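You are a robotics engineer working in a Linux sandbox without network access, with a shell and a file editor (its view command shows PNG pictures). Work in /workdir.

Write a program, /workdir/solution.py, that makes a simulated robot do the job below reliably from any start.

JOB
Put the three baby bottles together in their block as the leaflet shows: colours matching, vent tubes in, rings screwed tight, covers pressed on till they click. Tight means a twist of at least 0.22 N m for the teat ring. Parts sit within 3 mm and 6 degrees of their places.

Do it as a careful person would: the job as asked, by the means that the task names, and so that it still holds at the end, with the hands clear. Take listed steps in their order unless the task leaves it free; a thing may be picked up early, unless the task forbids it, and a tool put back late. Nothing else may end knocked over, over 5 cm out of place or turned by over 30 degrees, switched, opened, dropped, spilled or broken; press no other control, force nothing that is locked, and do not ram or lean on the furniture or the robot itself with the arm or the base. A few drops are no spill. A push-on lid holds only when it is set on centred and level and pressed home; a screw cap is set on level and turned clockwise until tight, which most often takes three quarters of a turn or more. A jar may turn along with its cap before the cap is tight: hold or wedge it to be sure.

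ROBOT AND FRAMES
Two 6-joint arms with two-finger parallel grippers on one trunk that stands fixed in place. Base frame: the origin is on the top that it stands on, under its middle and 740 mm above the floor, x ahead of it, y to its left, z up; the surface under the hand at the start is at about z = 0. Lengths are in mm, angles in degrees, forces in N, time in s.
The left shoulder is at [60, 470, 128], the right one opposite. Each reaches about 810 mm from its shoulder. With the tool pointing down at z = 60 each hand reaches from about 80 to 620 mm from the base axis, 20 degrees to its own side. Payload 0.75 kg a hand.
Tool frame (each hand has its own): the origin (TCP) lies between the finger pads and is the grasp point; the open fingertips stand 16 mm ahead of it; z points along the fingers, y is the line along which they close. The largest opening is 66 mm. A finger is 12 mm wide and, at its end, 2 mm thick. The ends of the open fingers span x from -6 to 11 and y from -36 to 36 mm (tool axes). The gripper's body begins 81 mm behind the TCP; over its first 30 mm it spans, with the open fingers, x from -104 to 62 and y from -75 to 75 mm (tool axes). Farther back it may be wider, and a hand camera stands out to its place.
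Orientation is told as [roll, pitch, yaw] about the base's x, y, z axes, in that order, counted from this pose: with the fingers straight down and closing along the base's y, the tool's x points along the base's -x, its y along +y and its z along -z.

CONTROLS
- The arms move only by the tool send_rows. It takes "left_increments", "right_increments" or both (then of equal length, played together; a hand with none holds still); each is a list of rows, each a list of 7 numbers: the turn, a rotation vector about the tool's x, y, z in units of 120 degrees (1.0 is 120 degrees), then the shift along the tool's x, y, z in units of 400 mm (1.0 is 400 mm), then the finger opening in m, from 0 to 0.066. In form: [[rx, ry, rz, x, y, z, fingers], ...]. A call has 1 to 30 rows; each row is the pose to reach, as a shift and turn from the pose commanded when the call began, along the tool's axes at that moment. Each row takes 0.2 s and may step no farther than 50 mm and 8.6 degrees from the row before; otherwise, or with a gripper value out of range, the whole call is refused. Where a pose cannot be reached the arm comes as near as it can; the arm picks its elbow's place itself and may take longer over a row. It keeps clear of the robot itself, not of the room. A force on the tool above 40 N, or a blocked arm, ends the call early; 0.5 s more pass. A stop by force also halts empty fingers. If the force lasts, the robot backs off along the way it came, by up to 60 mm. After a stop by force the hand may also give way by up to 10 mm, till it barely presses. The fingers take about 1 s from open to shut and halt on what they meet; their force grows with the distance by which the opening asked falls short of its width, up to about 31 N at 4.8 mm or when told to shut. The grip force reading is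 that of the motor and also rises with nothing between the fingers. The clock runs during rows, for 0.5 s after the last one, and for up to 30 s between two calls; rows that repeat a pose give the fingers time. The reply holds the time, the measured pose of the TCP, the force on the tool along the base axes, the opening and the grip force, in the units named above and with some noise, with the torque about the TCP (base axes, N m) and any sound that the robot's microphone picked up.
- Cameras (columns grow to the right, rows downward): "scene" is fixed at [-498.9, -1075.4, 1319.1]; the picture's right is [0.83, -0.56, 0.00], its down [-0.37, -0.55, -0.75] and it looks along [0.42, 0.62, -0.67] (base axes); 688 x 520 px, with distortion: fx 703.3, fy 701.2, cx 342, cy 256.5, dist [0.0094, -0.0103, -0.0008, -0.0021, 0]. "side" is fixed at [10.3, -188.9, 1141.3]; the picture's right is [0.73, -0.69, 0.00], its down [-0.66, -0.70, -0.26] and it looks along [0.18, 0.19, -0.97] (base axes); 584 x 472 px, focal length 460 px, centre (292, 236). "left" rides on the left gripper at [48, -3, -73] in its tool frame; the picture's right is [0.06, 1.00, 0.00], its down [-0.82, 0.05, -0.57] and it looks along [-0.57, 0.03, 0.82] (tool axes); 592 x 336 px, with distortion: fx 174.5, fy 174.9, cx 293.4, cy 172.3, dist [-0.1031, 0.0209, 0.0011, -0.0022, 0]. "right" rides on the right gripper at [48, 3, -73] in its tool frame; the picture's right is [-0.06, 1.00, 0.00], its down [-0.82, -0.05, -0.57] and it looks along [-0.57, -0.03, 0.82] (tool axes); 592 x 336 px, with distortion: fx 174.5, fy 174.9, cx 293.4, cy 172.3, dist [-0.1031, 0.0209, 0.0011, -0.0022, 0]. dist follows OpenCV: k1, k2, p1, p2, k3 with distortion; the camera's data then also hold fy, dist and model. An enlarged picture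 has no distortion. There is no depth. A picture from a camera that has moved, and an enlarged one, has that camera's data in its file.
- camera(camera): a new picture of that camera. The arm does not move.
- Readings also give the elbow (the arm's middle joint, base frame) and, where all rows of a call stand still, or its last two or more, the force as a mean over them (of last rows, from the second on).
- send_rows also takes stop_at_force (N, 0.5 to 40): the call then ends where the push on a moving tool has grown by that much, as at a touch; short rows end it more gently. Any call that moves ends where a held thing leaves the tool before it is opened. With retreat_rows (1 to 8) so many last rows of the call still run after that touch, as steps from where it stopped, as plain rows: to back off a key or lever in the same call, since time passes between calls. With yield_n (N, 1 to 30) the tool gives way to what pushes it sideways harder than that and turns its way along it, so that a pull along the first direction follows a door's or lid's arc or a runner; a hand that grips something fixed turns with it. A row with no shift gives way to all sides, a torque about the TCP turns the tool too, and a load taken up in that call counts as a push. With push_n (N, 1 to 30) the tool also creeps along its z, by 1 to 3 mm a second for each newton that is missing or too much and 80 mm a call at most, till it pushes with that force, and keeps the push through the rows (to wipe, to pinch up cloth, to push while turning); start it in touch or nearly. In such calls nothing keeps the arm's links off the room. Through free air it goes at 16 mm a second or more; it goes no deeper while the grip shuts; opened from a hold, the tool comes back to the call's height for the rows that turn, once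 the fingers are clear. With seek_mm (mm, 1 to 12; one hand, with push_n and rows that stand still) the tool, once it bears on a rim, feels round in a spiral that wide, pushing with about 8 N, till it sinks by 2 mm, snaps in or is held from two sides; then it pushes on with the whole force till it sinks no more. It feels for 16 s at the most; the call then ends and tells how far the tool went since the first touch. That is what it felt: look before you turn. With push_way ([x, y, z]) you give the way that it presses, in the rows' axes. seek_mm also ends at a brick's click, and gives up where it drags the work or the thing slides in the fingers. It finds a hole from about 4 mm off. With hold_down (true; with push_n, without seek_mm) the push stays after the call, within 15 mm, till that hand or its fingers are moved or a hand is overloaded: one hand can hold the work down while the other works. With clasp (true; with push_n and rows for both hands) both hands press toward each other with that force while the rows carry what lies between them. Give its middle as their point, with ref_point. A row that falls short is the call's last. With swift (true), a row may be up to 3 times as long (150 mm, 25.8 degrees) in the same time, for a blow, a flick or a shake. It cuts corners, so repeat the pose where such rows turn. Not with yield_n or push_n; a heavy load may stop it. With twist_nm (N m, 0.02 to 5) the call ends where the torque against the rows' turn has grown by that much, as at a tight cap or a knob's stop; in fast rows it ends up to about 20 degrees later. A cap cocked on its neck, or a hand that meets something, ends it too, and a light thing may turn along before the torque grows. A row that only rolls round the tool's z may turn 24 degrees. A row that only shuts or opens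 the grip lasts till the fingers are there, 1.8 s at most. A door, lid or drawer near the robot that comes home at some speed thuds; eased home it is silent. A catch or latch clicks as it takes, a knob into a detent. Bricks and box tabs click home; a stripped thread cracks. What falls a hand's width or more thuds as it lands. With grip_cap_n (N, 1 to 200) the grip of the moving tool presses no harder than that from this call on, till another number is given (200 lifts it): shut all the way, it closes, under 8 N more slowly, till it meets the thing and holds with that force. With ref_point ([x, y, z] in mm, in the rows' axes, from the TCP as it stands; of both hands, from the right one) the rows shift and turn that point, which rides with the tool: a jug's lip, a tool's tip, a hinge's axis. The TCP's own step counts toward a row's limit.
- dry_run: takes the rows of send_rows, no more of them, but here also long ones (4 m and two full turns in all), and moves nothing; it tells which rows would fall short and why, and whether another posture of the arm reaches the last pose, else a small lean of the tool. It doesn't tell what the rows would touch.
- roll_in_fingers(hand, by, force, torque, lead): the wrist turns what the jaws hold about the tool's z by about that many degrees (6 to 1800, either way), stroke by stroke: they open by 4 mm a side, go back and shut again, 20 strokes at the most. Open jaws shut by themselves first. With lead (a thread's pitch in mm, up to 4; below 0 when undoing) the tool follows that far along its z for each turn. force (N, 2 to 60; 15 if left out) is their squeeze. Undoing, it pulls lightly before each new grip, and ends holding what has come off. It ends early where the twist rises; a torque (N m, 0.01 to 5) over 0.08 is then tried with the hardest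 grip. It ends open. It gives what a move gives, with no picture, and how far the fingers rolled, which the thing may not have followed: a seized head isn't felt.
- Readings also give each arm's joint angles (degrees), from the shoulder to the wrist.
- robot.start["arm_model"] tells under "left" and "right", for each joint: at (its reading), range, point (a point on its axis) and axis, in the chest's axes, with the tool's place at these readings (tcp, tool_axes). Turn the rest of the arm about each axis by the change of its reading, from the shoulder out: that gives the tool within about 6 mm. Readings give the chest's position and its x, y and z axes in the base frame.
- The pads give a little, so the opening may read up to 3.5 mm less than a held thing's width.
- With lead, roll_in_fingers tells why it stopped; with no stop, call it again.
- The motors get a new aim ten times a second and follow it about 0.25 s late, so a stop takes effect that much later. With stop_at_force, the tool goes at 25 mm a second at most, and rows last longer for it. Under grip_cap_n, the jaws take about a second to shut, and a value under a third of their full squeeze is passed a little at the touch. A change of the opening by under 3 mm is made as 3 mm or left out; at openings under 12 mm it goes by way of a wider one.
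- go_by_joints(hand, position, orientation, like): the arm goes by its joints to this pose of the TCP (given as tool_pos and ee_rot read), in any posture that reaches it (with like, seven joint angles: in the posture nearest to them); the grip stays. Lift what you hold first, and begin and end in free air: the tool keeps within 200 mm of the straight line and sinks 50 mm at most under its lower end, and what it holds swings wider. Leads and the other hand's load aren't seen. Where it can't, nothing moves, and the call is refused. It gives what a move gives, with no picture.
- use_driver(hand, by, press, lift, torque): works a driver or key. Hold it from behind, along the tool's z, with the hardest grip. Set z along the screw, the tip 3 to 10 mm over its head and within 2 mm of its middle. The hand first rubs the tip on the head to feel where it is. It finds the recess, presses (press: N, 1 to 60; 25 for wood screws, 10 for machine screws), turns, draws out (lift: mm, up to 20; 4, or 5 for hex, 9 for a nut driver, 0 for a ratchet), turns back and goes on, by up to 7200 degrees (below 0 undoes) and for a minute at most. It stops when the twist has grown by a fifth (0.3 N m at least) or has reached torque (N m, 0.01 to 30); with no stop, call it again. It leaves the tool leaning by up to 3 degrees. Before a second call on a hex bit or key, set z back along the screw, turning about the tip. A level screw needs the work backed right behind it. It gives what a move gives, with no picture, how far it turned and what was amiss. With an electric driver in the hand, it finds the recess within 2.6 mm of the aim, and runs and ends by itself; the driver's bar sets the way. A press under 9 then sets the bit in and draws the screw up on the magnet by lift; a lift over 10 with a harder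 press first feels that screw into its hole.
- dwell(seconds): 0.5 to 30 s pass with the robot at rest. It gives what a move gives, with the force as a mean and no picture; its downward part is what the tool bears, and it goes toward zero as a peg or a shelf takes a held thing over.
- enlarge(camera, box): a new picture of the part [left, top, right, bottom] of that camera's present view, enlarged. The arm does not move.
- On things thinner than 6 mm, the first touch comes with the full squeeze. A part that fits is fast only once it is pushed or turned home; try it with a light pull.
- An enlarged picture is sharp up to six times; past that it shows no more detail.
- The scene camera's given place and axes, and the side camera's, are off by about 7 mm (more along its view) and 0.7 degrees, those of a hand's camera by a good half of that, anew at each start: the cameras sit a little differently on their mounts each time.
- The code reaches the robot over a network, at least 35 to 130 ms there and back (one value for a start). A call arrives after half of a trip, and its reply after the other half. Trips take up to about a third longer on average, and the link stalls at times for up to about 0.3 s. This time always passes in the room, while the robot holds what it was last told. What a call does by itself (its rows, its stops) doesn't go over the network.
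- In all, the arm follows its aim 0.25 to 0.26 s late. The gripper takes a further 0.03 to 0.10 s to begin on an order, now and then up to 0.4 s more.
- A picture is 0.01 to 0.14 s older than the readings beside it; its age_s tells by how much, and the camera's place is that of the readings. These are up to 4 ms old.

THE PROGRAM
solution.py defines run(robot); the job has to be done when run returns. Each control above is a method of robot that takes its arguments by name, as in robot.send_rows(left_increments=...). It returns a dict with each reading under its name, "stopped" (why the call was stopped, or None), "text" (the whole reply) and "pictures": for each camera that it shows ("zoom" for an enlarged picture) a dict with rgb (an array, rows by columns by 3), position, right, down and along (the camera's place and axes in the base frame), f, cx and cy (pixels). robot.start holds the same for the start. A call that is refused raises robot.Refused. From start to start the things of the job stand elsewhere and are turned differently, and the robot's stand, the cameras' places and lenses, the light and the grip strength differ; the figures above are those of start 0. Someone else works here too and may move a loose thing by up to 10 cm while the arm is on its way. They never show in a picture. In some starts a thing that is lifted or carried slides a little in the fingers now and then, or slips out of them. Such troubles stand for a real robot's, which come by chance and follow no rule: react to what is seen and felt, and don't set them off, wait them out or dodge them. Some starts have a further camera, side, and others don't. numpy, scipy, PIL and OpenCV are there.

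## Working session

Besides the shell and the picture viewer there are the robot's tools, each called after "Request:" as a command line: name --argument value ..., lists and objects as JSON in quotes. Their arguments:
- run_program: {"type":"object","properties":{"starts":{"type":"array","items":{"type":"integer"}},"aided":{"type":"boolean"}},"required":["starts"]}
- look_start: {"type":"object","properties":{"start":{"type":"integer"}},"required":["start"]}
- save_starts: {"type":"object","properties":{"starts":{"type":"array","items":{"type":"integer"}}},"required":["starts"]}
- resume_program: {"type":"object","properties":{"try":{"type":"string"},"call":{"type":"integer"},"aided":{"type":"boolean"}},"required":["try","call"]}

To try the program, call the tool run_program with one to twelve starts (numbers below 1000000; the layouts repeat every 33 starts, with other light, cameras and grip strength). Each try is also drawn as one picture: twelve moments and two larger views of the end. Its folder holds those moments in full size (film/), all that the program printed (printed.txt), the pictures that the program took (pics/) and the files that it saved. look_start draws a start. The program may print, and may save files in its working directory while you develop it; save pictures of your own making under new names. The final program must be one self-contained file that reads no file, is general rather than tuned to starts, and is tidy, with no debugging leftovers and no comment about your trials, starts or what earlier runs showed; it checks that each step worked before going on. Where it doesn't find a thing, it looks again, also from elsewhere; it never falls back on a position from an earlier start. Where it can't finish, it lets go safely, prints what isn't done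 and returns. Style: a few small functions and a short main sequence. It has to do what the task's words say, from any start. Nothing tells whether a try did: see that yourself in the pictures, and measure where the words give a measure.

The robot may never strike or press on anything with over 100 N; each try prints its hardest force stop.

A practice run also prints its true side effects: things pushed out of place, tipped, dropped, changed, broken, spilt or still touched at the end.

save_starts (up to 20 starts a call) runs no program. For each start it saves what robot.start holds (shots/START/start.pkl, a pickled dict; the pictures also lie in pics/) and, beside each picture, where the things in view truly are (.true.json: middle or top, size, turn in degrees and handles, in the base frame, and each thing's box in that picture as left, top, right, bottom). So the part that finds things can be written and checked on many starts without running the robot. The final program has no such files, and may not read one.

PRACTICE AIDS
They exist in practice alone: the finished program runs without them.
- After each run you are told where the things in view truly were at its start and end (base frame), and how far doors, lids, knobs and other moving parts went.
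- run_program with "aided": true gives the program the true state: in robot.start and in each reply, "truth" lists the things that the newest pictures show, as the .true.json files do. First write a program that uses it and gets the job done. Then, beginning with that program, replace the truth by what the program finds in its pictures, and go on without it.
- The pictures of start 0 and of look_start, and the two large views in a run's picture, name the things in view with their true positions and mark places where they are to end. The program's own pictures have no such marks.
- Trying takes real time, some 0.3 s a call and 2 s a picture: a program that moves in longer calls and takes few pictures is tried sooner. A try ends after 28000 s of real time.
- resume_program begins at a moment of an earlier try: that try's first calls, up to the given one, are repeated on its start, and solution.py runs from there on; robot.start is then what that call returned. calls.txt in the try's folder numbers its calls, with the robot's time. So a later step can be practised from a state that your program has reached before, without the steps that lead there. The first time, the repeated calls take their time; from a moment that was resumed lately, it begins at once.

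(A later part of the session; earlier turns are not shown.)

```bash
cd /workdir; cat src/50_scene.py; cat src/45_search.py; cat dev/dbg.py
```

```text
# ---------------------------------------------------------------- the scene

# The spread of a thing that has just been found, and the play of a thing, by how it rests.
FLAT, ANYHOW, ALOFT = [40, 40, .3, .1, .1, 20], [40, 40, 5, 5, 5, 20], [40, 40, 15, 10, 10, 20]
SLIDING, TUMBLING, SEATED = np.array([(2, 2, 0, 0, 0, 1), (2, 2, 1.5, 1.5, 1.5, 1), (.5, .5, 0, 0, 0, 0)])
GRIPPED = np.array([1.5, .5, 1.5, 1, 2.5, 1])
SURE = 2


class Scene:
    """The arms, and all that is known about the things on the table."""

    def __init__(self, robot):
        self.robot, self.belief = robot, Belief()
        self.arms = [Arm(robot, self.belief, side) for side in ('left', 'right')]
        kinds = ([('block', 'wood'), ('stand', 'white'), ('leaflet', 'white')]
                 + [(kind, colour) for kind in ('bottle', 'ring') for colour in COLOURS]
                 + [('tube', 'blue'), ('cover', 'white')] * 3)
        self.things = [Thing(self.belief, kind, colour) for kind, colour in kinds]
        self.block, self.leaflet = self.things[0], self.things[2]
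        self.sought, self.marks = list(self.things), np.zeros((len(POCKETS), len(COLOURS)))

    def parts(self, kind):
        return [thing for thing in self.things if thing.kind == kind]

    def lose(self, thing):
        thing.attach(None, thing.pose(), ANYHOW)
        thing.credit = 0

    def doubt(self, thing):
        """Marks a thing to be looked at again."""
        thing.credit = min(thing.credit, 1)

    def shake(self, thing, amount):
        self.belief.loosen(thing.slot, amount * thing.play)

    def grasp(self, arm, thing):
        """Notes that the fingers have shut on a part, which centres it between them."""
        local = inv(arm.tool.pose()) @ thing.pose()
        local = aligned(local, unit(local[:3, 2] * (1, 0, 1)))
        local[1, 3] = 0
        thing.attach(arm.tool, local, [1, .3, 1, .5, 1.5, .5])
        arm.held, thing.play, thing.credit = thing, GRIPPED, SURE + 1

    def expect(self, thing, parent, local, sigma):
        thing.attach(parent, local, sigma)
        thing.play = TUMBLING

    def release(self, arm, holder):
        thing, arm.held = arm.held, None
        local = inv(holder.pose()) @ thing.pose() if holder else thing.pose()
        self.expect(thing, holder, local, [1.5, 1.5, 2, 2, 2, 2])

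    def settle(self, thing, seat, slack):
        """Notes that a part rests level on its seat, about this near to its middle."""
        self.belief.observe(thing, thing.parent, like(thing.local, seat), np.diag([1 / slack] * 2 + [5, 8, 8, 0]))
        thing.play = SEATED

    def others(self, *left_out):
        return [(thing.kind, thing.pose()) for thing in self.things if thing.known() and thing not in left_out]

    def obstacles(self, *left_out):
        fixed = [('mast', pose((-10, 0, 0)))] + [('shoulder', arm.origin) for arm in self.arms]
        return fixed + self.others(*left_out, *[arm.held for arm in self.arms])

    def look(self, arm, box=None, wanted=()):
        """Takes a picture, follows the known things in it and searches it for the wanted ones."""
        reply = self.robot.enlarge(camera=arm.side, box=box) if box else self.robot.camera(camera=arm.side)
        view = View(reply['pictures']['zoom' if box else arm.side], arm.camera, arm.gains)
        if not arm.held and not box:
            arm.fingers.gap = arm.gap
            fit = Fit(view, arm.fingers, arm.fingers.pose(), self.belief.spread(arm.fingers, arm.camera), [])
            if fit.share > .5:
                self.accept(view, arm.fingers, fit)
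        view.cover_fingers(arm.tool.pose(), arm.gap)
        for thing in self.things:
            thing.shown, thing.seen = 0, False
        near = [thing for thing in self.things if thing.known() and norm(thing.place() - view.eye) < 650]
        if np.trace(self.belief.spread(arm.camera)[3:, 3:]) > 1.5:
            near.sort(key=lambda thing: -self.fit(view, thing).worth(thing))
        for thing in filter(Thing.known, near):
            self.follow(view, thing)
        self.discover(view, [thing for thing in wanted if not thing.credit])
        if self.block.seen and not any(bottle.handled for bottle in self.parts('bottle')):
            self.read_marks(view)
        return view

    def accept(self, view, thing, fit):
        self.belief.observe(thing, view.camera, fit.seen, fit.root)
        view.update()
        thing.seen = True

    def fit(self, view, thing, plays=1):
        spread = self.belief.spread(thing, view.camera) + np.diag((plays * thing.play + [.7, .7, .7, .3, .3, .3]) ** 2)
        return Fit(view, thing, thing.pose(), spread, self.others(thing))

    def follow(self, view, thing):
        """Fits a thing near where it is believed to be, or else a little farther off, and keeps count of its credit."""
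        self.shake(thing, .05)
        fit, convincing = self.fit(view, thing), thing.convincing
        away, overhead = norm(view.eye - thing.place()), unit(view.eye - thing.place())[2] > .6
        if fit.share < convincing + .1 * thing.perched() and fit.shown > .4 and away < 280:
            wide = max([self.fit(view, thing, 4)] + self.tipped(view, thing), key=lambda other: other.share)
            if wide.share > max(.92 * convincing, fit.share + .12):
                if tilt(inv(wide.guess) @ fit.guess) > 5:
                    thing.attach(thing.parent, inv(thing.outer()) @ wide.guess, 3 * GRIPPED)
                fit = wide
        thing.shown = fit.shown
        enough = convincing * (.7 if thing.parent else .75 if thing.credit >= SURE else .92)
        if fit.share > enough and fit.met > 12 and fit.stretch < 5:
            surprise = self.belief.surprise(thing, view.camera, fit.seen, fit.root)
            if surprise > 4 and (overhead or thing.credit < SURE):
                self.shake(thing, 2)
                surprise = self.belief.surprise(thing, view.camera, fit.seen, fit.root)
            fit.root /= max(surprise / 3.5, 1) ** 2
            self.accept(view, thing, fit)
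            if norm(view.eye - thing.seen_from) > 60 and fit.shown > .45:
                thing.credit, thing.seen_from = min(thing.credit + 1, SURE + 1), view.eye
        elif fit.shown > .55 and overhead and (view.resolves(thing.place()) or fit.share < .68 * convincing):
            if not thing.parent or thing.credit < SURE:
                thing.credit -= 1
                if not thing.credit:
                    self.lose(thing)

    def tipped(self, view, thing):
        """Fits of a part at the angles by which it may have tipped on its seat or turned between the pads."""
        guesses = thing.pose() @ TURNS[::6] @ spin(1, 17) if thing.perched() else []
        if any(arm.held is thing and arm.camera is view.camera for arm in self.arms):
            guesses = thing.outer() @ pose(PINCH) @ spin(1, [-48, -32, -16, 16, 32, 48]) @ pose(-PINCH) @ thing.local
        fits = [Fit(view, thing, guess, np.diag([4, 4, 4, 5, 5, 5]) ** 2, self.others(thing)) for guess in guesses]
        return [fit for fit in fits if fit.shown > .4 and fit.met]

    def discover(self, view, wanted):
        """Searches a picture for things whose places are unknown."""
        hopeless = set()
        for thing in wanted:
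            if thing.handled and self.find_on_seat(view, thing) or (thing.kind, thing.colour) in hopeless:
                continue
            if not self.find_loose(view, thing):
                hopeless.add((thing.kind, thing.colour))

    def find_loose(self, view, thing):
        """Whether a thing shows on the table or, if it is elusive, on or against something else."""
        fallen = thing.handled or thing.elusive or thing.kind == 'tube'
        ways = [([(lean, 0) for lean in RESTS[thing.kind]], ANYHOW) if fallen else ([(0, 0)], FLAT)]
        riders = [(part.kind, inv(thing.pose()) @ part.pose()) for part in self.things if part.rides_on(thing)]
        for rests, sigma in ways + [(PROPPED, ALOFT)] * thing.elusive:
            fit = search(view, thing, self.others(), rests, riders)
            if fit:
                thing.attach(None, fit.guess, sigma)
                thing.credit, thing.seen_from, thing.play = 1, view.eye, TUMBLING if fallen else SLIDING
                self.accept(view, thing, fit)
                break
        return thing.seen

    def free_seats(self, thing):
        """The empty seats of the sort that this part belongs on, each with its holder."""
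        taken = [other.place() for other in self.parts(thing.kind) if other.known()]
        for holder in filter(Thing.known, self.parts(thing.holder.kind)):
            for x in POCKETS if holder is self.block else [0]:
                seat = pose((x, 0, thing.seat[2, 3]))
                if all(norm(place - carry(holder.pose(), seat[:3, 3])) > 30 for place in taken):
                    yield holder, seat

    def find_on_seat(self, view, thing):
        """Whether a part that has slipped shows on its own seat or on another, if only askew."""
        for holder, seat in self.free_seats(thing):
            guess = holder.pose() @ seat @ pose(4 * UP)
            fit = Fit(view, thing, guess, np.diag([5, 5, 6, 8, 8, 1]) ** 2, self.others())
            if fit.share > .9 * thing.convincing and fit.shown > .5 and fit.stretch < 4 and view.resolves(guess[:3, 3]):
                self.expect(thing, holder, inv(holder.pose()) @ guess, ANYHOW)
                thing.credit, thing.seen_from = 1, view.eye
                self.accept(view, thing, fit)
                break
        return thing.seen

    def read_marks(self, view):
        """Adds up which colours show on the block's top beside each pocket."""
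        for votes, x in zip(self.marks, POCKETS):
            points = carry(self.block.pose(), [(x + dx, y, 30) for dx in range(-20, 21, 5) for y in (-37, 37)])
            for kind, T in self.others(self.block):
                points = points[~blocks_view(kind, T, points, view.eye)]
            pixels = view.project(points)
            votes += [sample(view.share(colour) * view.open, pixels).sum() for colour in COLOURS]

    def pocket(self, colour):
        """Where the pocket that is marked with this colour lies along the block."""
        order = max(itertools.permutations(range(3)), key=lambda order: self.marks[order, range(3)].sum())
        return POCKETS[order[COLOURS.index(colour)]]

    def go(self, arm, T):
        """Takes a hand to a pose by a free way, with the other arm parked."""
        for other in self.arms:
            if other is not arm and not other.parked:
                self.park(other)
        self.travel(arm, T)

    def travel(self, arm, T):
        arm.parked = False
        ceiling = 135 if self.leaflet.credit else 280
        for _ in range(2):
            arm.fly(route(arm, T, self.obstacles(), ceiling))
            if norm(arm.miss(T)) < 14:
                return
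        raise Trouble('the %s arm did not get there' % arm.side)

    def park(self, arm):
        self.travel(arm, pose(arm.origin[:3, 3] + (210, 0, 190)) @ DOWN)
        arm.parked = True


# ---------------------------------------------------------------- looking round

ZOOMS = ([40, 0, 336, 168], [256, 0, 552, 168])
SPOTS = ((230, 60), (380, 260), (470, 480), (250, 520), (130, 290))


class Missing(Trouble):
    """Something is nowhere to be found."""


def inspect(scene, spot, turn=0, height=310, arms=None):
    """Looks at a spot from above, with the arm that does so most easily, and searches for what is missing."""
    def stance(arm):
        x, y = spot[:2] - arm.origin[:2, 3]
        return (*vantage(arm, spot, np.arctan2(y, x) / DEG + turn, height, scene.obstacles()), arm)

    cost, T, arm = min(map(stance, arms or scene.arms), key=lambda option: option[0] + option[2].parked)
    if np.isfinite(cost):
        scene.go(arm, T)
        for box in (None, *ZOOMS):
            scene.look(arm, box, scene.sought)


def survey(scene, turn):
    """Looks all over the table, for as long as something is missing."""
    for arm, side in zip(scene.arms, (1, -1)):
        for x, y in SPOTS:
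            if not all(thing.credit for thing in scene.sought):
                inspect(scene, np.array([x, side * y, 0.]), turn * side, arms=[arm])


def confirm(scene, turn):
    """Looks at the last known place of each thing that is in doubt."""
    for thing in scene.sought:
        if thing.credit < SURE and thing.seen_from.any():
            inspect(scene, carry(thing.pose(), MIDDLE[thing.kind] * UP) * LEVEL, turn, 310 if thing.parent else 270)


def locate(scene):
    """Makes sure of the place of every thing, by looking from more and more sides."""
    for turn in (0, 70, -70, 140, -140):
        confirm(scene, turn + 45)
        confirm(scene, turn - 45)
        survey(scene, turn)
        if all(thing.credit >= SURE for thing in scene.sought):
            return
        for thing in scene.sought:
            if thing.credit < SURE:
                thing.convincing = max(.94 * thing.convincing, .8 * CONVINCING[thing.kind])
                thing.elusive = thing.kind in RESTS and bool(thing.seen_from.any())
        if turn:
            scene.sought = [thing for thing in scene.sought if thing.credit or thing.kind not in ('stand', 'leaflet')]
    missing = {thing.kind for thing in scene.sought if not thing.credit}
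    if missing:
        raise Missing('a %s is nowhere to be seen' % ' and a '.join(missing))
    for thing in scene.sought:
        thing.credit = max(thing.credit, SURE)


# ---------------------------------------------------------------- finding things in a picture

# For each kind: the height of its middle, the tilts at which it can rest, the least share of its edges to be met.
MIDDLE = dict(block=30, stand=84, leaflet=0, bottle=54, tube=72, ring=9, cover=25)
RESTS = dict(bottle=(0, 90), tube=(0, 78.5), ring=(0, 117), cover=(0, 90, 180))
# The tilts, and the heights of table, block and stand, at which a fallen part may lie on or against something.
PROPPED = list(itertools.product(np.linspace(0, 180, 8), (0, 30, 84)))
CONVINCING = dict(block=.7, stand=.82, leaflet=.85, bottle=.58, tube=.63, ring=.61, cover=.72)


def resting(kind, lean):
    """The pose of a thing that rests on the table at this tilt, with its middle over the origin."""
    T = spin(1, lean) @ pose(-MIDDLE[kind] * UP)
    return shifted(T, -UP * carry(T, surface(kind) if lean else [(0, 0, 0)])[:, 2].min())


def unexplained(view, points, others):
    """Those of these points that lie neither in a known thing nor in line with one."""
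    for kind, T in others:
        behind = points + (0 if kind in BOXES else 80) * unit(points - view.eye)
        points = points[~blocks_view(kind, T, behind, view.eye) & (distance(kind, T, points) > 4)]
    return points


def stands_apart(view, thing, T, others, propped):
    """Whether a thing at this pose is neither inside a known thing nor just a picture of one, nor hangs in the air."""
    reach = 15 if propped else np.inf
    if thing.kind in BODIES and not -9 < room_for(carry(T, surface(thing.kind)), others).min() < reach:
        return False
    return len(unexplained(view, carry(T, [MIDDLE[thing.kind] * UP]), others)) > 0


def spots_for(view, thing, height, step):
    """The points at this height where the picture shows the thing's colour."""
    bounds = np.s_[300:640:step, -400:400:step] if thing.kind == 'leaflet' else np.s_[-90:660:step, -740:720:step]
    spots = np.mgrid[bounds].reshape(2, -1).T
    spots = np.c_[spots, np.full(len(spots), height)]
    if thing.kind == 'leaflet':
        return spots
    shows = view.share(thing.colour) * view.open * (view.pale() if thing.colour == 'white' else 1)
    shows = cv2.dilate(shows, np.ones((int(view.focal[0] * dict(bottle=.17, ring=.08).get(thing.kind, .012)),) * 2))
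    return spots[(sample(shows, view.project(spots)) > .5) & (unit(view.eye - spots)[:, 2] > .6)]


def contrast(view, thing, poses, width):
    """For each pose, how far the thing's colour lies inside its outline and not outside."""
    pieces = outline(thing, np.array([0, -50, 2000.] if thing.kind in BOXES else [250., 0, 350]))
    points, out = (np.vstack([p[i] for p in pieces if p[0] == thing.colour]) for i in (1, 2))
    points, out = (a[::len(a) // 30 + 1] for a in (points, out))
    inner, outer = (view.project(carry(poses, points + side * out)) for side in (-min(width, 3), width))
    share = view.share(thing.colour)
    if thing.colour == 'white':
        brighter = (sample(view.hsv[2], inner) + 1) / (sample(view.hsv[2], outer) + 1)
        score = sample(share, inner) * ramp(brighter, 1.03, 1.2)
    else:
        score = np.maximum(sample(share, inner) - sample(share, outer), 0)
    return (score * sample(view.open, outer)).mean(1)


def likely_poses(view, thing, lean, floor, others):
    """A few rough poses at which the picture may show the thing, resting at this tilt and height."""
    rest, step = shifted(resting(thing.kind, lean), floor * UP), 8 if thing.kind in BOXES else 4
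    spots = unexplained(view, spots_for(view, thing, carry(rest, MIDDLE[thing.kind] * UP)[2], step), others)
    yaws = (np.arange(-115, -64, 3) if thing.kind == 'leaflet' else np.arange(0, 180, 5) if thing.kind in BOXES
            else np.arange(0, 360, 10) if lean % 180 else np.zeros(1))
    poses = shifted(spin(2, yaws) @ rest, spots[:, None] * LEVEL).reshape(-1, 4, 4)
    if not len(poses):
        return
    if thing.kind in BODIES:
        eye = np.einsum('ni,nij->nj', view.eye - poses[:, :3, 3], poses[:, :3, :3])
        poses = poses @ spin(2, np.arctan2(eye[:, 1], eye[:, 0]) / DEG)
    scores = np.concatenate([contrast(view, thing, poses[i:i + 4000], step) for i in range(0, len(poses), 4000)])
    middles = carry(poses, [MIDDLE[thing.kind] * UP])[:, 0]
    for _ in range(7):
        best = np.argmax(scores)
        if scores[best] < .2:
            return
        yield poses[best]
        scores[norm(middles - middles[best]) < 4 * step] = 0


def search(view, thing, others, rests, riders):
    """The best convincing fit of the thing in one of these rests, with what rides on it, if the picture has one."""
    askew, propped = 5 if len(rests) > 1 else 2.5, rests is PROPPED
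    spread, best, most = np.diag([6, 6, 6, askew, askew, 4]) ** 2, None, 0
    least = 1.1 * CONVINCING[thing.kind] if propped else thing.convincing * (.85 if riders else 1)
    in_sight = .4 if riders else .52 if thing.kind in ('leaflet', 'tube') else .68
    for lean, floor in rests:
        for T in likely_poses(view, thing, lean, floor, others):
            if thing.kind == 'block' and T[:3, 0] @ thing.pose()[:3, 0] < 0:
                T = T @ spin(2, 180)
            fit = Fit(view, thing, T, spread, others + [(kind, T @ local) for kind, local in riders])
            clear = fit.shown > in_sight and (not propped or fit.met > 25 and view.resolves(T[:3, 3]))
            if clear and fit.share > least and fit.stretch < 4.5 and stands_apart(view, thing, fit.T, others, propped):
                merit = fit.share * (2 + fit.shown) - fit.stretch / 20
                best, most = (fit, merit) if merit > most else (best, most)
    return best


# ================================================================ development harness
import time, traceback, pickle, os, sys
np.set_printoptions(precision=1, suppress=True, linewidth=220)
NAMES={'tube stand':'stand','bottle leaflet':'leaflet','bottle block':'block','vented bottle':'bottle','teat ring':'ring','teat cover':'cover','vent tube':'tube'}
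MID=dict(stand=42,leaflet=0,block=15,bottle=56,ring=26.5,cover=24.5,tube=42.5)
class D: depth=0; n=0; clock=0; truth=[]; fits=[]; scene=None; log=None; step=0; rec=[]; quiet=False; t0=time.time(); troubles=[]; events=[]; inside=0
def log(*a): print('#%d %.0fs'%(D.n,D.clock)+'  '*D.depth,*a,file=D.log,flush=True)
def name(x):
    if isinstance(x,Thing): return '%s%s'%(x.kind,x.colour[0].upper() if x.kind in('bottle','ring') else D.scene.parts(x.kind).index(x) if x.kind in('tube','cover') else '')
    if isinstance(x,Arm): return x.side
    if isinstance(x,np.ndarray): return str(x[:3,3])+'t%.0f'%tilt(x@DOWN if x[2,2]<0 else x) if x.shape==(4,4) else str(x) if x.size<7 else ''
    if isinstance(x,(int,float,str)): return str(x)
    if callable(x): return x.__name__
    return ''
class Wrap:
    def __init__(s,robot): s.robot=robot; s.start=robot.start; s.Refused=robot.Refused; D.truth=robot.start.get('truth',[])
    def __getstate__(s): return {}
    def __getattr__(s,nm):
        if nm.startswith('__') or nm=='robot': raise AttributeError
        def f(**k):
            if D.n>=CAP: raise SystemError('call cap')
            r=getattr(s.robot,nm)(**k); D.n+=1; D.clock=r.get('clock',D.clock); D.last=r
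            D.rec.append((nm,k,{a:(b if a!='pictures' else {c:{e:g for e,g in d.items() if e!='rgb'} for c,d in b.items()}) for a,b in r.items()}))
            if r.get('truth'): D.truth=r['truth']
            if nm=='send_rows':
                side='left' if 'left_increments' in k else 'right'
                extra=[l for l in r['text'].split('\n') if (not l.startswith(('clock','left','right','chest')) or 'out of reach' in l) and l.strip()]
                log('. %s%d p%s F%s Tz%.2f gap%.1f'%(side[0],len(k[side+'_increments']),np.array(r[side+'_tool_pos']),np.round(r[side+'_wrist_force']).astype(int),r[side+'_torque'][2],r[side+'_finger_gap']),{a:b for a,b in k.items() if 'incr' not in a} or '',' | '.join(extra)[:200])
            return r
        return f
def truth_list(truth):
    out=[]
    for t in truth:
        if t['name'] not in NAMES: continue
        k=NAMES[t['name']]; c=np.array(t['centre'],float)
        if k=='leaflet': c=carry(pose(c*[1,1,0],(0,0,t['yaw'])),(0,-96.5,0))
        out.append((k,c,t))
    return out
def err(t):
    c=carry(t.pose(),(0,0,MID[t.kind])); L=[u for u in truth_list(D.truth) if u[0]==t.kind]
    if not L: return ''
    u=min(L,key=lambda u:norm(u[1]-c)); return ' e%s t%.0f/%d'%(np.round(c-u[1]).astype(int),tilt(t.pose()),u[2]['tilt'])
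def overlay(view,fits,k=1.5):
    im=np.clip(view.image[:,:,::-1],0,255)*(.6+.4*view.open[:,:,None]); im=cv2.resize(im.astype(np.uint8),None,fx=k,fy=k,interpolation=cv2.INTER_CUBIC)
    for th,f in fits:
        if hasattr(f.edges,'weight'):
            for u,w in zip(f.edges.pixels,f.edges.weight): cv2.circle(im,tuple(np.int32(((u+.5)*k-.5)*16)),13,((0,255,255) if th.seen else (255,128,0)) if w>.4 else (0,0,255),-1,cv2.LINE_AA,4)
            if th.kind!='fingers': cv2.putText(im,'%s %.2f'%(name(th),f.share),tuple(np.int32(f.edges.pixels.max(0)*k)),0,.38,(255,255,0),1)
    cv2.putText(im,'#%d'%D.n,(4,16),0,.55,(255,255,255),2)
    return im
def traced(fn):
    @functools.wraps(fn)
    def g(*a,**k):
        log('>',fn.__name__,' '.join(filter(None,map(name,a)))); D.depth+=1
        try: r=fn(*a,**k)
        except Trouble as e:
            if not hasattr(e,'told'): e.told=True; log('!! TROUBLE',e); D.troubles.append('#%d %s'%(D.n,e))
            raise
        finally: D.depth-=1
        if isinstance(r,(bool,np.bool_)): log('<',r)
        return r
    return g
def patch():
    G=globals()
    for nm in TRACE:
        if '.' in nm: c,m=nm.split('.'); hasattr(G[c],m) and setattr(G[c],m,traced(getattr(G[c],m)))
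        elif nm in G: G[nm]=traced(G[nm])
    fit0,accept0,look0,trim0,insist0,init0=Scene.fit,Scene.accept,Scene.look,Arm.home_in,insist,Scene.__init__
    def init(s,*a): D.scene=s; init0(s,*a)
    def fit(s,view,thing,*a,**k): f=fit0(s,view,thing,*a,**k); D.fits[thing]=f; return f
    def accept(s,view,thing,f): D.fits[thing]=f; accept0(s,view,thing,f)
    def look(s,arm,*a,**k):
        D.fits={}; before={t:t.credit for t in s.things}; v=look0(s,arm,*a,**k); cv2.imwrite('o%04d.jpg'%D.n,overlay(v,D.fits.items()),[1,88]); out=[]
        for t,f in D.fits.items():
            if t.kind=='fingers': continue
            near=norm((t.place()-carry(arm.tool.pose(),(0,0,20)))[:2])<75 or t is arm.held; changed=bool(before[t])!=bool(t.credit) or t.credit<before[t]
            if near or changed:
                L=inv(arm.tool.pose())@t.pose() if t is arm.held else t.local if t.parent else t.pose()
                out.append('%s%s%s %.2f v%.1f s%.1f %s%s%s'%('' if t.seen else '-',name(t),'(c%d>%d)'%(before[t],t.credit) if changed else '',f.share,f.shown,getattr(f,'stretch',0),L[:3,3],' ax%s'%(L[:2,2]/DEG) if t.parent else '',err(t)))
        log('look',arm.side[0],'; '.join(out)); return v
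    def trim(s,T,point,*a):
        m0=s.miss(T,point); trim0(s,T,point,*a); log('home',m0,'->',s.miss(T,point))
    feel0,let0=feel_down,let_go
    def low(scene,arm,T,point,*a):
        f0=arm.follow
        m=__import__('re').search(r'start(\d+)',os.getcwd()); fails=FAILS.get(int(m[1]) if m else -1,{})
        if fails.get(arm.held.kind,0)>0 and arm.held.holder and norm(carry(T,point)-arm.held.holder.pose()[:3,:3]@arm.held.seat[:3,3]-arm.held.holder.place())<90: fails[arm.held.kind]-=1; raise Trouble('forced failure')
        def f(*b): f0(*b); log('   at',arm.miss(T,point),'lead',a[1][:2])
        arm.follow=f
        try: return feel0(scene,arm,T,point,*a)
        finally: del arm.follow
    def let(scene,arm,holder=None):
        if arm.held: log('LOWER',name(arm.held),'[]',True)
        return let0(scene,arm,holder)
    G['feel_down'],G['let_go']=low,let
    travel0=Scene.travel; m=__import__('re').search(r'start(\d+)',os.getcwd()); drops=dict(DROPS.get(int(m[1]) if m else -1,{})); log('cwd',os.getcwd(),drops)
    spills=list(SPILLS.get(int(m[1]) if m else -1,[]))
    def travel(s,arm,T):
        if arm.held and arm.held.kind in drops:
            part=drops.pop(arm.held.kind); log('FORCED DROP',name(arm.held),part)
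            if part: q=route(arm,T,s.obstacles(),135); arm.follow([q[0],q[0]+part*(q[1]-q[0])])
            arm.open_to(66); arm.opening=0; arm.send([arm.aim]*8); raise Trouble('the arm stopped: forced drop')
        r=travel0(s,arm,T)
        if arm.held and spills and spills[0][0]==arm.held.kind and norm(((T-s.block.pose())[:2,3]))<140:
            off=s.block.pose()[:3,:3]@np.array(spills.pop(0)[1],float); log('FORCED SPILL',name(arm.held),off)
            arm.glide(shifted(T,off)); arm.open_to(66); arm.opening=0; arm.send([arm.aim]*8); raise Trouble('the arm stopped: forced drop')
        return r
    Scene.travel=travel
    def ins(scene,step,*a):
        if D.step<SKIP: D.step+=1; return
        pickle.dump(scene,open('ck%d.pkl'%D.step,'wb')); log('=== step',D.step,step,'real %.0f'%(time.time()-D.t0)); D.step+=1
        if D.step>STOP: raise Trouble('stop')
        return insist0(scene,step,*a)
    def flags():
        S=D.scene; return [(t.handled,S.things.index(t.holder) if t.holder else None,t.seat,t.play,t.fitted,t in S.sought) for t in S.things]
    def event(cls,m):
        f0=getattr(cls,m)
        def f(s,*a):
            code=lambda x:('T',D.scene.things.index(x)) if isinstance(x,Thing) else ('A',D.scene.arms.index(x)) if isinstance(x,Arm) else ('L',len(x)) if m=='look' and isinstance(x,list) and isinstance(x[0],Thing) else ('V',x)
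            top=not D.inside; D.inside+=1
            if top and hasattr(D.scene,'things'): D.events.append((D.n,m,[('A',D.scene.arms.index(s))] if cls is Arm else [code(x) for x in a],flags() if m=='look' else None))
            try: return f0(s,*a)
            finally: D.inside-=1
        setattr(cls,m,f)
    Scene.fit,Scene.accept,Scene.look,Arm.home_in,G['insist'],Scene.__init__=fit,accept,look,trim,ins,init
    event(Arm,'take')
    for m in 'look lose doubt expect shake grasp release settle'.split(): event(Scene,m)
TRACE='peek sight check_load reach_for pick put let_go install stroke screw click_on recover inspect Scene.park Scene.travel Scene.lose fit_next withdraw'.split()
real_run=run; SKIP=0; STOP=99; CAP=1000; DROPS={}; FAILS={}; SPILLS={}; RESUME=None
def run(robot):
    D.log=open('log.txt','w'); patch(); w=Wrap(robot)
    if RESUME:
        class U(pickle.Unpickler):
            def find_class(s,m,n): return globals()[n] if n in globals() and not m.startswith('numpy') else super().find_class(m,n)
        S=D.scene=U(open(RESUME,'rb')).load(); S.robot=w
        for a in S.arms: a.robot=w
        Scene.__new__=lambda c,*a:S; Scene.__init__=lambda *a:None
    try: real_run(w)
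    except Exception: log(traceback.format_exc()); print(traceback.format_exc()[-500:])
    finally:
        pickle.dump((robot.start,D.rec,D.events),open('rec.pkl','wb'))
        print('calls %d clock %.0f real %.0f steps %d troubles %d'%(D.n,D.clock,time.time()-D.t0,D.step,len(D.troubles)),'; '.join(D.troubles)[:300])
```

```bash
cd /workdir; cat src/10_geom.py src/30_arm.py
```

```text
"""Put three vented baby bottles together in their block.

Lengths are in mm and angles in degrees. A pose is a 4 x 4 matrix. The hand cameras feed one Kalman
filter that holds the poses of all parts together with the errors of both arms.
"""
import contextlib
import functools
import itertools

import cv2
import numpy as np

DEG = np.pi / 180


# ---------------------------------------------------------------- geometry

def pose(shift=(0, 0, 0), turn=(0, 0, 0)):
    """The pose with this origin and this rotation vector."""
    T = np.eye(4)
    T[:3, :3], T[:3, 3] = cv2.Rodrigues(np.multiply(turn, DEG))[0], shift
    return T


def spin(axis, angle):
    """Turns about the x, y or z axis (0, 1, 2), for one angle or an array of them."""
    angle = np.multiply(angle, DEG)
    T = np.zeros(angle.shape + (4, 4))
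    i, j = (axis + 1) % 3, (axis + 2) % 3
    T[..., axis, axis] = T[..., 3, 3] = 1
    T[..., i, i] = T[..., j, j] = np.cos(angle)
    T[..., j, i], T[..., i, j] = np.sin(angle), -np.sin(angle)
    return T


def inv(T):
    return np.linalg.inv(T)


def norm(v):
    return np.sqrt(np.einsum('...i,...i', v, v))


def unit(v):
    return v / np.maximum(norm(v), 1e-9)[..., None]


def carry(T, points):
    """These points, given in the frame T (or in each of an array of frames), in the outer frame."""
    shift = T[:3, 3] if T.ndim == 2 else T[..., None, :3, 3]
    return np.asarray(points, float) @ np.swapaxes(T[..., :3, :3], -1, -2) + shift


def shifted(T, shift):
    """T, or an array of poses, moved by this shift or array of shifts."""
    moves = np.zeros(np.shape(shift)[:-1] + (4, 4))
    moves[..., :3, 3] = shift
    return T + moves


def rotvec(T):
    return cv2.Rodrigues(np.ascontiguousarray(T[:3, :3]))[0].ravel() / DEG


def nudged(T, step):
    """T shifted by step[:3] and turned about its own origin by step[3:], along the outer axes."""
    moved = pose(turn=step[3:]) @ T
    moved[:3, 3] = T[:3, 3] + step[:3]
    return moved


def step_between(A, B):
    return np.r_[B[:3, 3] - A[:3, 3], rotvec(B[:3, :3] @ A[:3, :3].T)]


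def lever(point):
    """Takes a small motion about the base origin to the same motion about this point."""
    x, y, z = np.multiply(point, DEG)
    M = np.eye(6)
    M[:3, 3:] = [[0, z, -y], [-z, 0, x], [y, -x, 0]]
    return M


def aligned(T, axis):
    """T turned about its origin, the shortest way, till its z lies along the axis."""
    across = np.cross(T[:3, 2], axis)
    angle = np.arctan2(norm(across), T[:3, 2] @ axis) / DEG
    return nudged(T, np.r_[0, 0, 0, unit(across) * angle])


def like(T, goal):
    """T moved to the goal's origin and turned, the shortest way, onto the goal's z axis."""
    return shifted(aligned(T, goal[:3, 2]), goal[:3, 3] - T[:3, 3])


def tilt(T):
    return np.arccos(np.clip(T[2, 2], -1, 1)) / DEG


def bell(value, width):
    return np.exp(-(value / width) ** 2 / 2)


def circle(radius, z, count=48, x=0):
    a = np.linspace(0, 2 * np.pi, count, endpoint=False)
    return np.c_[x + radius * np.cos(a), radius * np.sin(a), np.full(count, z)]


# ---------------------------------------------------------------- kinematics

UP, LEVEL = np.array([(0., 0, 1), (1, 1, 0)])
DOWN = np.diag([-1., 1, -1, 1])
UPPER_ARM, FOREARM, HAND = (59.55, 0, 300), 300, 199.7
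LINKS = [(np.eye(4), 2), (np.eye(4), 1), (pose(UPPER_ARM, (0, -90, 0)), 1),
         (pose((FOREARM, 0, 0)), 0), (np.eye(4), 1), (np.eye(4), 0)]
TOOL = spin(1, -90) @ DOWN @ pose((0, 0, HAND))


def frames(q):
    """The frames of the six joints and of the tool, seen from the shoulder."""
    T, chain = np.eye(4), []
    for i, (link, axis) in enumerate(LINKS):
        T = T @ link @ spin(axis, q[..., i])
        chain.append(T)
    return chain + [T @ TOOL]


def joints_for(T):
    """The joint angles for tool poses seen from the shoulder; NaN where they are out of reach."""
    x, y, z = np.moveaxis(T[..., :3, 3] - HAND * T[..., :3, 2], -1, 0)
    upper, crook = norm(UPPER_ARM), np.arctan2(UPPER_ARM[0], UPPER_ARM[2])
    cos = (x * x + y * y + z * z - upper ** 2 - FOREARM ** 2) / (2 * upper * FOREARM)
    bend = np.arccos(np.where(np.abs(cos) < 1, cos, np.nan))
    lean = np.arctan2(np.hypot(x, y), z) - np.arctan2(FOREARM * np.sin(bend), upper + FOREARM * cos)
    q = np.array([np.arctan2(y, x), lean - crook, bend + crook]) / DEG
    M = spin(1, 90 - q[1] - q[2]) @ spin(2, -q[0]) @ T @ inv(TOOL)
    wrist = np.array([np.arctan2(M[..., 1, 0], -M[..., 2, 0]), np.arccos(np.clip(M[..., 0, 0], -1, 1)),
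                      np.arctan2(M[..., 0, 1], M[..., 0, 2])]) / DEG
    return np.moveaxis(np.concatenate([q, wrist]), 0, -1)


def joint_axes(q):
    """A point on each joint's axis and its direction, seen from the shoulder."""
    chain = frames(q)
    return (np.array([T[:3, 3] for T in chain[:6]]),
            np.array([T[:3, axis] for T, (_, axis) in zip(chain, LINKS)]))


def gravity_load(q):
    """How strongly the hand's weight turns each joint."""
    points, axes = joint_axes(q)
    return (np.cross(carry(frames(q)[6], (0, 0, -130)) - points, -UP) * axes).sum(1) / 300


# ---------------------------------------------------------------- Kalman filter

class Belief:
    """The joint uncertainty of all estimated poses."""
    SIZE = 162

    def __init__(self):
        self.cov, self.nodes, self.used = np.zeros((self.SIZE, self.SIZE)), [], 0

    def enter(self, node, count):
        self.nodes.append(node)
        self.used += count
        return np.arange(self.used - count, self.used)

    def forget(self, slot, sigma, keep=0.0):
        """Lets these unknowns drift toward the given spread; with keep=0 they start afresh."""
        self.cov[slot] *= keep
        self.cov[:, slot] *= keep
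        self.cov[slot, slot] += np.square(sigma) * (1 - keep ** 2)

    def loosen(self, slot, sigma):
        self.cov[slot, slot] += np.square(sigma)

    def spread(self, node, viewer=None):
        """The covariance of a node's pose, as seen from the viewer or else from the base."""
        rows = node.rows(viewer)
        return rows @ self.cov @ rows.T

    def surprise(self, node, viewer, seen, root):
        """By how many standard deviations a sighting differs from what is believed."""
        rows, miss = root @ node.rows(viewer), root @ step_between(node.pose(), viewer.pose() @ seen)
        return np.sqrt(miss @ inv(rows @ self.cov @ rows.T + np.eye(6)) @ miss)

    def observe(self, node, viewer, seen, root):
        """Takes in that the viewer saw the node at the pose `seen`; root' root is the information."""
        total = np.zeros(self.SIZE)
        for _ in range(3):
            rows = root @ node.rows(viewer)
            miss = root @ step_between(node.pose(), viewer.pose() @ seen) + rows @ total
            shared = self.cov @ rows.T
            gain = shared @ inv(rows @ shared + np.eye(6))
            step = gain @ miss - total
            total += step
            for each in self.nodes:
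                each.nudge(step[each.slot])
        self.cov -= gain @ shared.T
        self.cov = (self.cov + self.cov.T) / 2


class Node:
    """An estimated pose that rides on a parent node, or on the base if it has none."""

    def __init__(self, belief, parent, local, sigma):
        self.belief, self.slot = belief, belief.enter(self, len(sigma))
        self.attach(parent, local, sigma)

    def attach(self, parent, local, sigma):
        self.parent, self.local = parent, local
        self.belief.forget(self.slot, sigma)

    def outer(self):
        return self.parent.pose() if self.parent else np.eye(4)

    def pose(self):
        return self.outer() @ self.local

    def place(self):
        return self.pose()[:3, 3]

    def nudge(self, step):
        self.local = nudged(self.local, step)

    def own_motions(self):
        return lever(-self.place()) @ np.kron(np.eye(2), self.outer()[:3, :3])

    def motions(self):
        """How each unknown moves this node, about the base origin."""
        J = self.parent.motions() if self.parent else np.zeros((6, Belief.SIZE))
        J[:, self.slot] = self.own_motions()
        return J

    def rows(self, viewer):
        return lever(self.place()) @ (self.motions() - (viewer.motions() if viewer else 0))


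class Thing(Node):
    """Something that the cameras look for.

    Its credit grows with each sighting; at 0 its place is unknown. Its play is how a bump can move it.
    It is elusive if it was seen once and a look round the table has not found it again.
    A part belongs on a seat, which is a pose in the frame of its holder. Its patience is how often
    the hand feels for that seat before it looks anew.
    """

    def __init__(self, belief, kind, colour, parent=None, sigma=np.zeros(6)):
        super().__init__(belief, parent, np.eye(4), sigma)
        self.kind, self.colour, self.convincing = kind, colour, CONVINCING.get(kind)
        self.credit, self.seen_from, self.play = 0, np.zeros(3), np.zeros(6)
        self.shown, self.seen, self.elusive, self.handled, self.fitted = 0, False, False, False, False
        self.holder, self.seat, self.patience, self.turned = None, None, 11, 0

    def known(self):
        return self.credit > 0 and (not isinstance(self.parent, Thing) or self.parent.known())

    def perched(self):
        """Whether this is a ring or a cover that only rests on its holder as yet."""
        return self.kind in ('ring', 'cover') and isinstance(self.parent, Thing) and not (self.fitted or self.turned)

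    def rides_on(self, other):
        return isinstance(self.parent, Thing) and (self.parent is other or self.parent.rides_on(other))


class Linkage(Node):
    """An arm's joints, each with an unknown offset and an unknown sag under its load."""

    def __init__(self, belief, shoulder):
        super().__init__(belief, shoulder, np.eye(4), [.8, .8, .8, 1.8, 1.8, 2, 0, .4, .6, .5, .5, 0])
        self.errors = np.zeros(12)

    def read(self, q, tool):
        self.q, self.load = q, gravity_load(q)
        self.rest = inv(frames(q)[6]) @ tool
        self.nudge(0)

    def error(self, load):
        return self.errors[:6] + self.errors[6:] * load

    def nudge(self, step):
        self.errors += step
        self.true_q = self.q + self.error(self.load)
        self.local = frames(self.true_q)[6] @ self.rest

    def own_motions(self):
        points, axes = joint_axes(self.true_q)
        points, axes = carry(self.outer(), points), axes @ self.outer()[:3, :3].T
        J = np.c_[np.cross(points, axes) * DEG, axes].T
        return np.c_[J, J * self.load]


# ---------------------------------------------------------------- arms

OPEN = 66
JOINT_SIGNS = dict(left=np.array([-1, 1, 1, -1, 1, -1]), right=np.ones(6))
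SAG, SLACK = np.array([(0, -.9, -.65, -1.8, -1.3, 0), (0, .35, 0, 0, 0, 0)])
GIVE = np.array([1.33, .216, .23, .73, 1.54, 5.5])
QUIVER, FADE = np.array([.6, 1.8, -1.7, .6, .7, .7]), np.r_[np.linspace(1, .35, 8), 0]
WOBBLE = np.array([.5, .5, .5, .12, .12, .12])


class Trouble(Exception):
    """A step did not work."""


def euler_pose(position, angles):
    roll, pitch, yaw = angles
    return pose(position) @ spin(2, yaw) @ spin(1, pitch) @ spin(0, roll) @ DOWN


def command_for(q):
    """The command under which the soft joints come to rest at these readings."""
    return q + SAG * gravity_load(q) + SLACK


class Arm:
    """One arm: its readings, the estimate of where its tool and camera truly are, and its motions."""

    def __init__(self, robot, belief, side):
        self.robot, self.belief, self.side = robot, belief, side
        self.origin = pose(np.add(robot.start['arm_model'][side]['point'][1], robot.start['chest position']))
        self.shoulder = Node(belief, None, self.origin, [4, 3, 3, .3, .3, 0])
        self.linkage = Linkage(belief, self.shoulder)
        self.tool = Node(belief, self.linkage, np.eye(4), WOBBLE)
        self.q = None
        mount = inv(self.take(robot.start)) @ camera_pose(robot.start['pictures'][side])
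        self.camera = Node(belief, self.tool, mount, [3, 3, 4.5, .35, .35, .45])
        self.fingers = Thing(belief, 'fingers', None, self.tool, [.15, .15, .15, .05, .05, .05])
        self.gains = white_balance(robot.start['pictures'][side]['rgb'])
        self.opening, self.held, self.parked, self.heard, self.barred = OPEN, None, False, '', []
        self.aim = command_for(self.q)

    def take(self, reply):
        """Takes in the readings of a reply, and returns the tool pose that it tells."""
        side = self.side
        self.gap, self.force = reply[side + '_finger_gap'], norm(np.array(reply[side + '_wrist_force']))
        q = np.delete(reply[side + '_joint angles'], 2) * JOINT_SIGNS[side]
        if self.q is not None:
            keep = np.exp(-norm(q - self.q) / 40)
            self.belief.forget(self.tool.slot, WOBBLE, keep)
            self.tool.local = nudged(np.eye(4), keep * step_between(np.eye(4), self.tool.local))
        read = euler_pose(reply[side + '_tool_pos'], reply[side + '_ee_rot'])
        finer = joints_for(inv(self.origin) @ read)
        self.q = finer if np.abs(finer - q).max() < .5 else q
        self.linkage.read(self.q, inv(self.origin) @ read)
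        return read

    def joints(self, T):
        """The joint readings at which the tool truly has these poses."""
        q = joints_for(inv(self.shoulder.local) @ T @ inv(self.tool.local))
        return q - self.linkage.error(self.linkage.load)

    def send(self, aims, **options):
        """Runs through these commanded joint angles, one row each. Tells why the arm stopped early, if it did."""
        for first in range(0, len(aims), 30):
            part = np.array(aims[first:first + 30])
            steps = inv(frames(self.aim)[6]) @ frames(part)[6]
            rows = np.array([[*rotvec(T) / 120, *T[:3, 3] / 400, self.opening / 1000] for T in steps])
            try:
                reply = self.robot.send_rows(**{self.side + '_increments': rows.tolist()}, **options)
            except self.robot.Refused as refusal:
                raise Trouble('a move was refused: %s' % refusal)
            self.aim = part[-1]
            self.take(reply)
            self.heard += ' '.join(line for line in reply['text'].split('\n') if line.startswith('heard'))
            if 'out of reach' in reply['text'] and norm(step_between(frames(self.aim)[6], frames(self.q)[6])[:3]) > 12:
                self.barred.append(self.aim)
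                reply['stopped'] = 'the pose is out of reach'
            if reply['stopped']:
                self.aim = command_for(self.q)
                return reply['stopped']

    def follow(self, path, quivering=False):
        """Moves through these joint readings. A quiver that fades at the end keeps the joints from sticking."""
        if not np.isfinite(path).all():
            raise Trouble('a pose is out of reach')
        aims = [self.aim]
        for q in path:
            goal = command_for(q)
            tools = frames(np.linspace(aims[-1], goal, 9))[6]
            pace = max(norm(step_between(a, b).reshape(2, 3) / [[36], [6.5]]).max() for a, b in zip(tools, tools[1:]))
            aims += list(np.linspace(aims[-1], goal, int(8 * pace) + 2)[1:])
        quiver = np.r_[np.full(len(aims) - 1, quivering), FADE] * np.clip(gravity_load(path[-1])[1] / 1.45, 1, 1.3)
        quiver[-2::-2] *= -1
        stopped = self.send(aims[1:] + aims[-1:] * len(FADE) + np.outer(quiver, QUIVER))
        if stopped:
            raise Trouble('the %s arm stopped: %s' % (self.side, stopped))

    def fly(self, path):
        """Follows a path that ends in free air, where the arm shows what its commands truly come to."""
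        self.follow(path)
        if self.force > 26:
            raise Trouble('the %s arm has met something' % self.side)
        self.aim = self.aim + .3 * (command_for(self.q) - self.aim)

    def line(self, T, stride=22):
        """The joint readings along a straight line to this true pose of the tool."""
        now = self.tool.pose()
        step = step_between(now, T)
        count = int(max(norm(step[:3]) / stride, norm(step[3:]) / 5)) + 1
        return self.joints(np.array([nudged(now, step * (i + 1) / count) for i in range(count)]))

    def miss(self, T, point=(0, 0, 0)):
        """How far a point of the tool frame is from where this pose would have it."""
        return carry(self.tool.pose(), point) - carry(T, point)

    def glide(self, T):
        self.fly(self.line(T))

    def home_in(self, T, point, within):
        """Glides toward a pose till a point of the tool is this near to its place."""
        for _ in range(2):
            if norm(self.miss(T, point) * (1, 1, .4)) > within:
                self.glide(T)

    def press(self, force, path=None, aside=0, **options):
        """Presses down, and aside along the jaws, where the arm stands or all along a path of joint angles."""
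        def aim(q):
            (points, axes), tool = joint_axes(q), frames(q)[6]
            torques = (np.cross(tool[:3, 3] - points, aside * tool[:3, 1] - force * UP) * axes).sum(1)
            return command_for(q) + GIVE * torques / 1000

        aims = [aim(q) for q in ([self.q] if path is None else path)]
        return self.send([*np.linspace(self.aim, aims[0], 4)[1:], *aims[1:]], **options)

    def open_to(self, opening):
        self.opening = opening
        for _ in range(4):
            self.send([self.aim])
            if abs(self.gap - opening) < 3:
                break

    def shut(self, squeeze):
        self.opening = 0
        self.send([self.aim], grip_cap_n=squeeze)
```

```bash
cd /workdir; cat dev/t77.py; ls runs | tail -30
```

```text
exec(open('/workdir/dev/rp.py').read())
RUN='/workdir/runs/048_start325'; start=pickle.load(open('/workdir/shots/325/start.pkl','rb'))
def pic(n):
    f=glob.glob(RUN+'/pics/%03d_*.png'%n)[0]; p=json.load(open(f[:-3]+'json')); p['rgb']=cv2.imread(f)[:,:,::-1].copy(); return p,f.split('_')[-1][:-4]
class R:
    def camera(s,**k): return dict(pictures={k['camera']:s.p})
    def enlarge(s,**k): return dict(pictures=dict(zoom=s.p))
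r=R(); r.start=start; S=D.scene=Scene(r); fits={}
fit0,acc0=S.fit,S.accept
def fit(view,t,*a,**k): f=fit0(view,t,*a,**k); fits.setdefault(t,f); return f
def acc(view,t,f): fits[t]=f; acc0(view,t,f)
S.fit,S.accept=fit,acc
mount={a.side:inv(euler_pose(start[a.side+'_tool_pos'],start[a.side+'_ee_rot']))@camera_pose(start['pictures'][a.side]) for a in S.arms}
arm=None
def see(n,gap=66,wanted=(),show=None):
    global arm
    r.p,side=pic(n)
    if side!='zoom':
        arm=S.arms[side=='right']; T=camera_pose(r.p)@inv(mount[side]); q=joints_for(inv(arm.origin)@T)
        keep=np.exp(-norm(q-arm.q)/40); S.belief.forget(arm.tool.slot,WOBBLE,keep); arm.tool.local=nudged(np.eye(4),keep*step_between(np.eye(4),arm.tool.local))
        arm.q=q; arm.linkage.read(q,inv(arm.origin)@T); arm.gap=gap
    fits.clear(); D.n=n; v=S.look(arm,[0] if side=='zoom' else None,wanted)
    if show:
        cv2.imwrite('/tmp/r%d.jpg'%n,overlay(v,fits.items(),3)[150:650,600:1200]); L=inv(B.pose())@show.pose(); f=fits.get(show)
        print(n,'seen',show.seen,'share %.2f'%f.share,'rel',L[:3,3],'ax',L[:2,2]/DEG,'tooltilt %.0f'%tilt(arm.tool.pose()@DOWN),'| bottle',B.place(),'%.2f'%(fits[B].share if B in fits else 0),B.seen,'tube',TB.local[:3,3],'sd',np.sqrt(np.diag(S.belief.spread(show,B)))[:3])
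    return v
nums=sorted(int(os.path.basename(f)[:3]) for f in glob.glob(RUN+'/pics/*.png'))
for n in nums:
    if 0<n<70: see(n,wanted=S.sought)
print([name(t) for t in S.things if not t.credit], S.block.place())
tubes=S.parts('tube')
for b,t,g in zip(S.parts('bottle'),tubes,S.parts('ring')):
    b.handled=True; b.credit=t.credit=3; seat=pose((S.pocket(b.colour),0,8)); S.expect(b,S.block,seat,[1,1,.2,.1,.1,1]); b.play=SEATED
    S.expect(t,b,pose((0,0,41.5)),[1,1,.2,.1,.1,1]); t.play=SEATED
    if b.colour!='purple': S.expect(g,b,pose((0,0,100.5)),[.4,.4,.2,.1,.1,1]); g.play=SEATED
B,TB,G=S.parts('bottle')[2],tubes[2],S.parts('ring')[2]
see(416,66); see(421,66,show=G); see(423,66,show=G)
see(427,49) if 0 else None
# the grasp: same place in the hand as in picture 427
S.grasp(arm,G); G.attach(arm.tool,shifted(G.local,(0,0,-22)),[3,.3,3,.5,1.5,.5]); G.handled=True; G.holder=B; G.seat=pose((0,0,105.5))
for n in (427,431,432,434,436,439,441,444,446):
    if n==432:
        for t in (TB,): S.shake(t,6)
    S.shake(G,.3); see(n,48,show=G)
S.release(arm,B); pickle.dump((S.belief.cov,),open('/tmp/x.pkl','wb'))
if len(sys.argv)<3: see(449,64,show=G)
print('done',Errand(S,G,B).done())
if len(sys.argv)>1: S.settle(G,G.seat,1)
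see(454,58,show=G); see(456,58,show=G); print('done',Errand(S,G,B).done())
if len(sys.argv)>3:
    import time
    S.lose(G)
    for n in (492,493,494,496,497,498,504,505,506): see(n,66,S.sought)
    print('ring',G.credit,name(G.pose()),'leaflet',S.leaflet.place(),'tube',TB.local[:3,3])
    for a in S.arms: a.held=None
    t0=time.time(); e=Errand(S,G,B); print('lift',e.lift); print(e.first,'\n',e.last)
    def pick(scene,arm,thing,hold,tool,lift):
        L=inv(thing.pose())@tool; print('pick',arm.side,name(tool),'lean',tilt(L@DOWN)); thing.attach(arm.tool,inv(L),np.ones(6)); arm.held=thing; arm.gap=48
    def put(scene,arm,holder,seat,tool):
        print('put',arm.side,name(holder) if holder else None,name(seat),name(tool)); t=arm.held; arm.held=None; t.attach(holder,seat,np.ones(6))
    install(S,G,B); print(time.time()-t0)
040_start67
041_start67
042_start54
043_start67
044_start47
044_start48
044_start50
044_start51
044_start52
044_start53
045_start55
045_start56
045_start84
046_start222
046_start223
046_start224
046_start226
046_start227
046_start229
047_start201
047_start203
047_start226
048_start204
048_start230
048_start325
048_start342
048_start373
048_start406
049_start325
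050_start325
```

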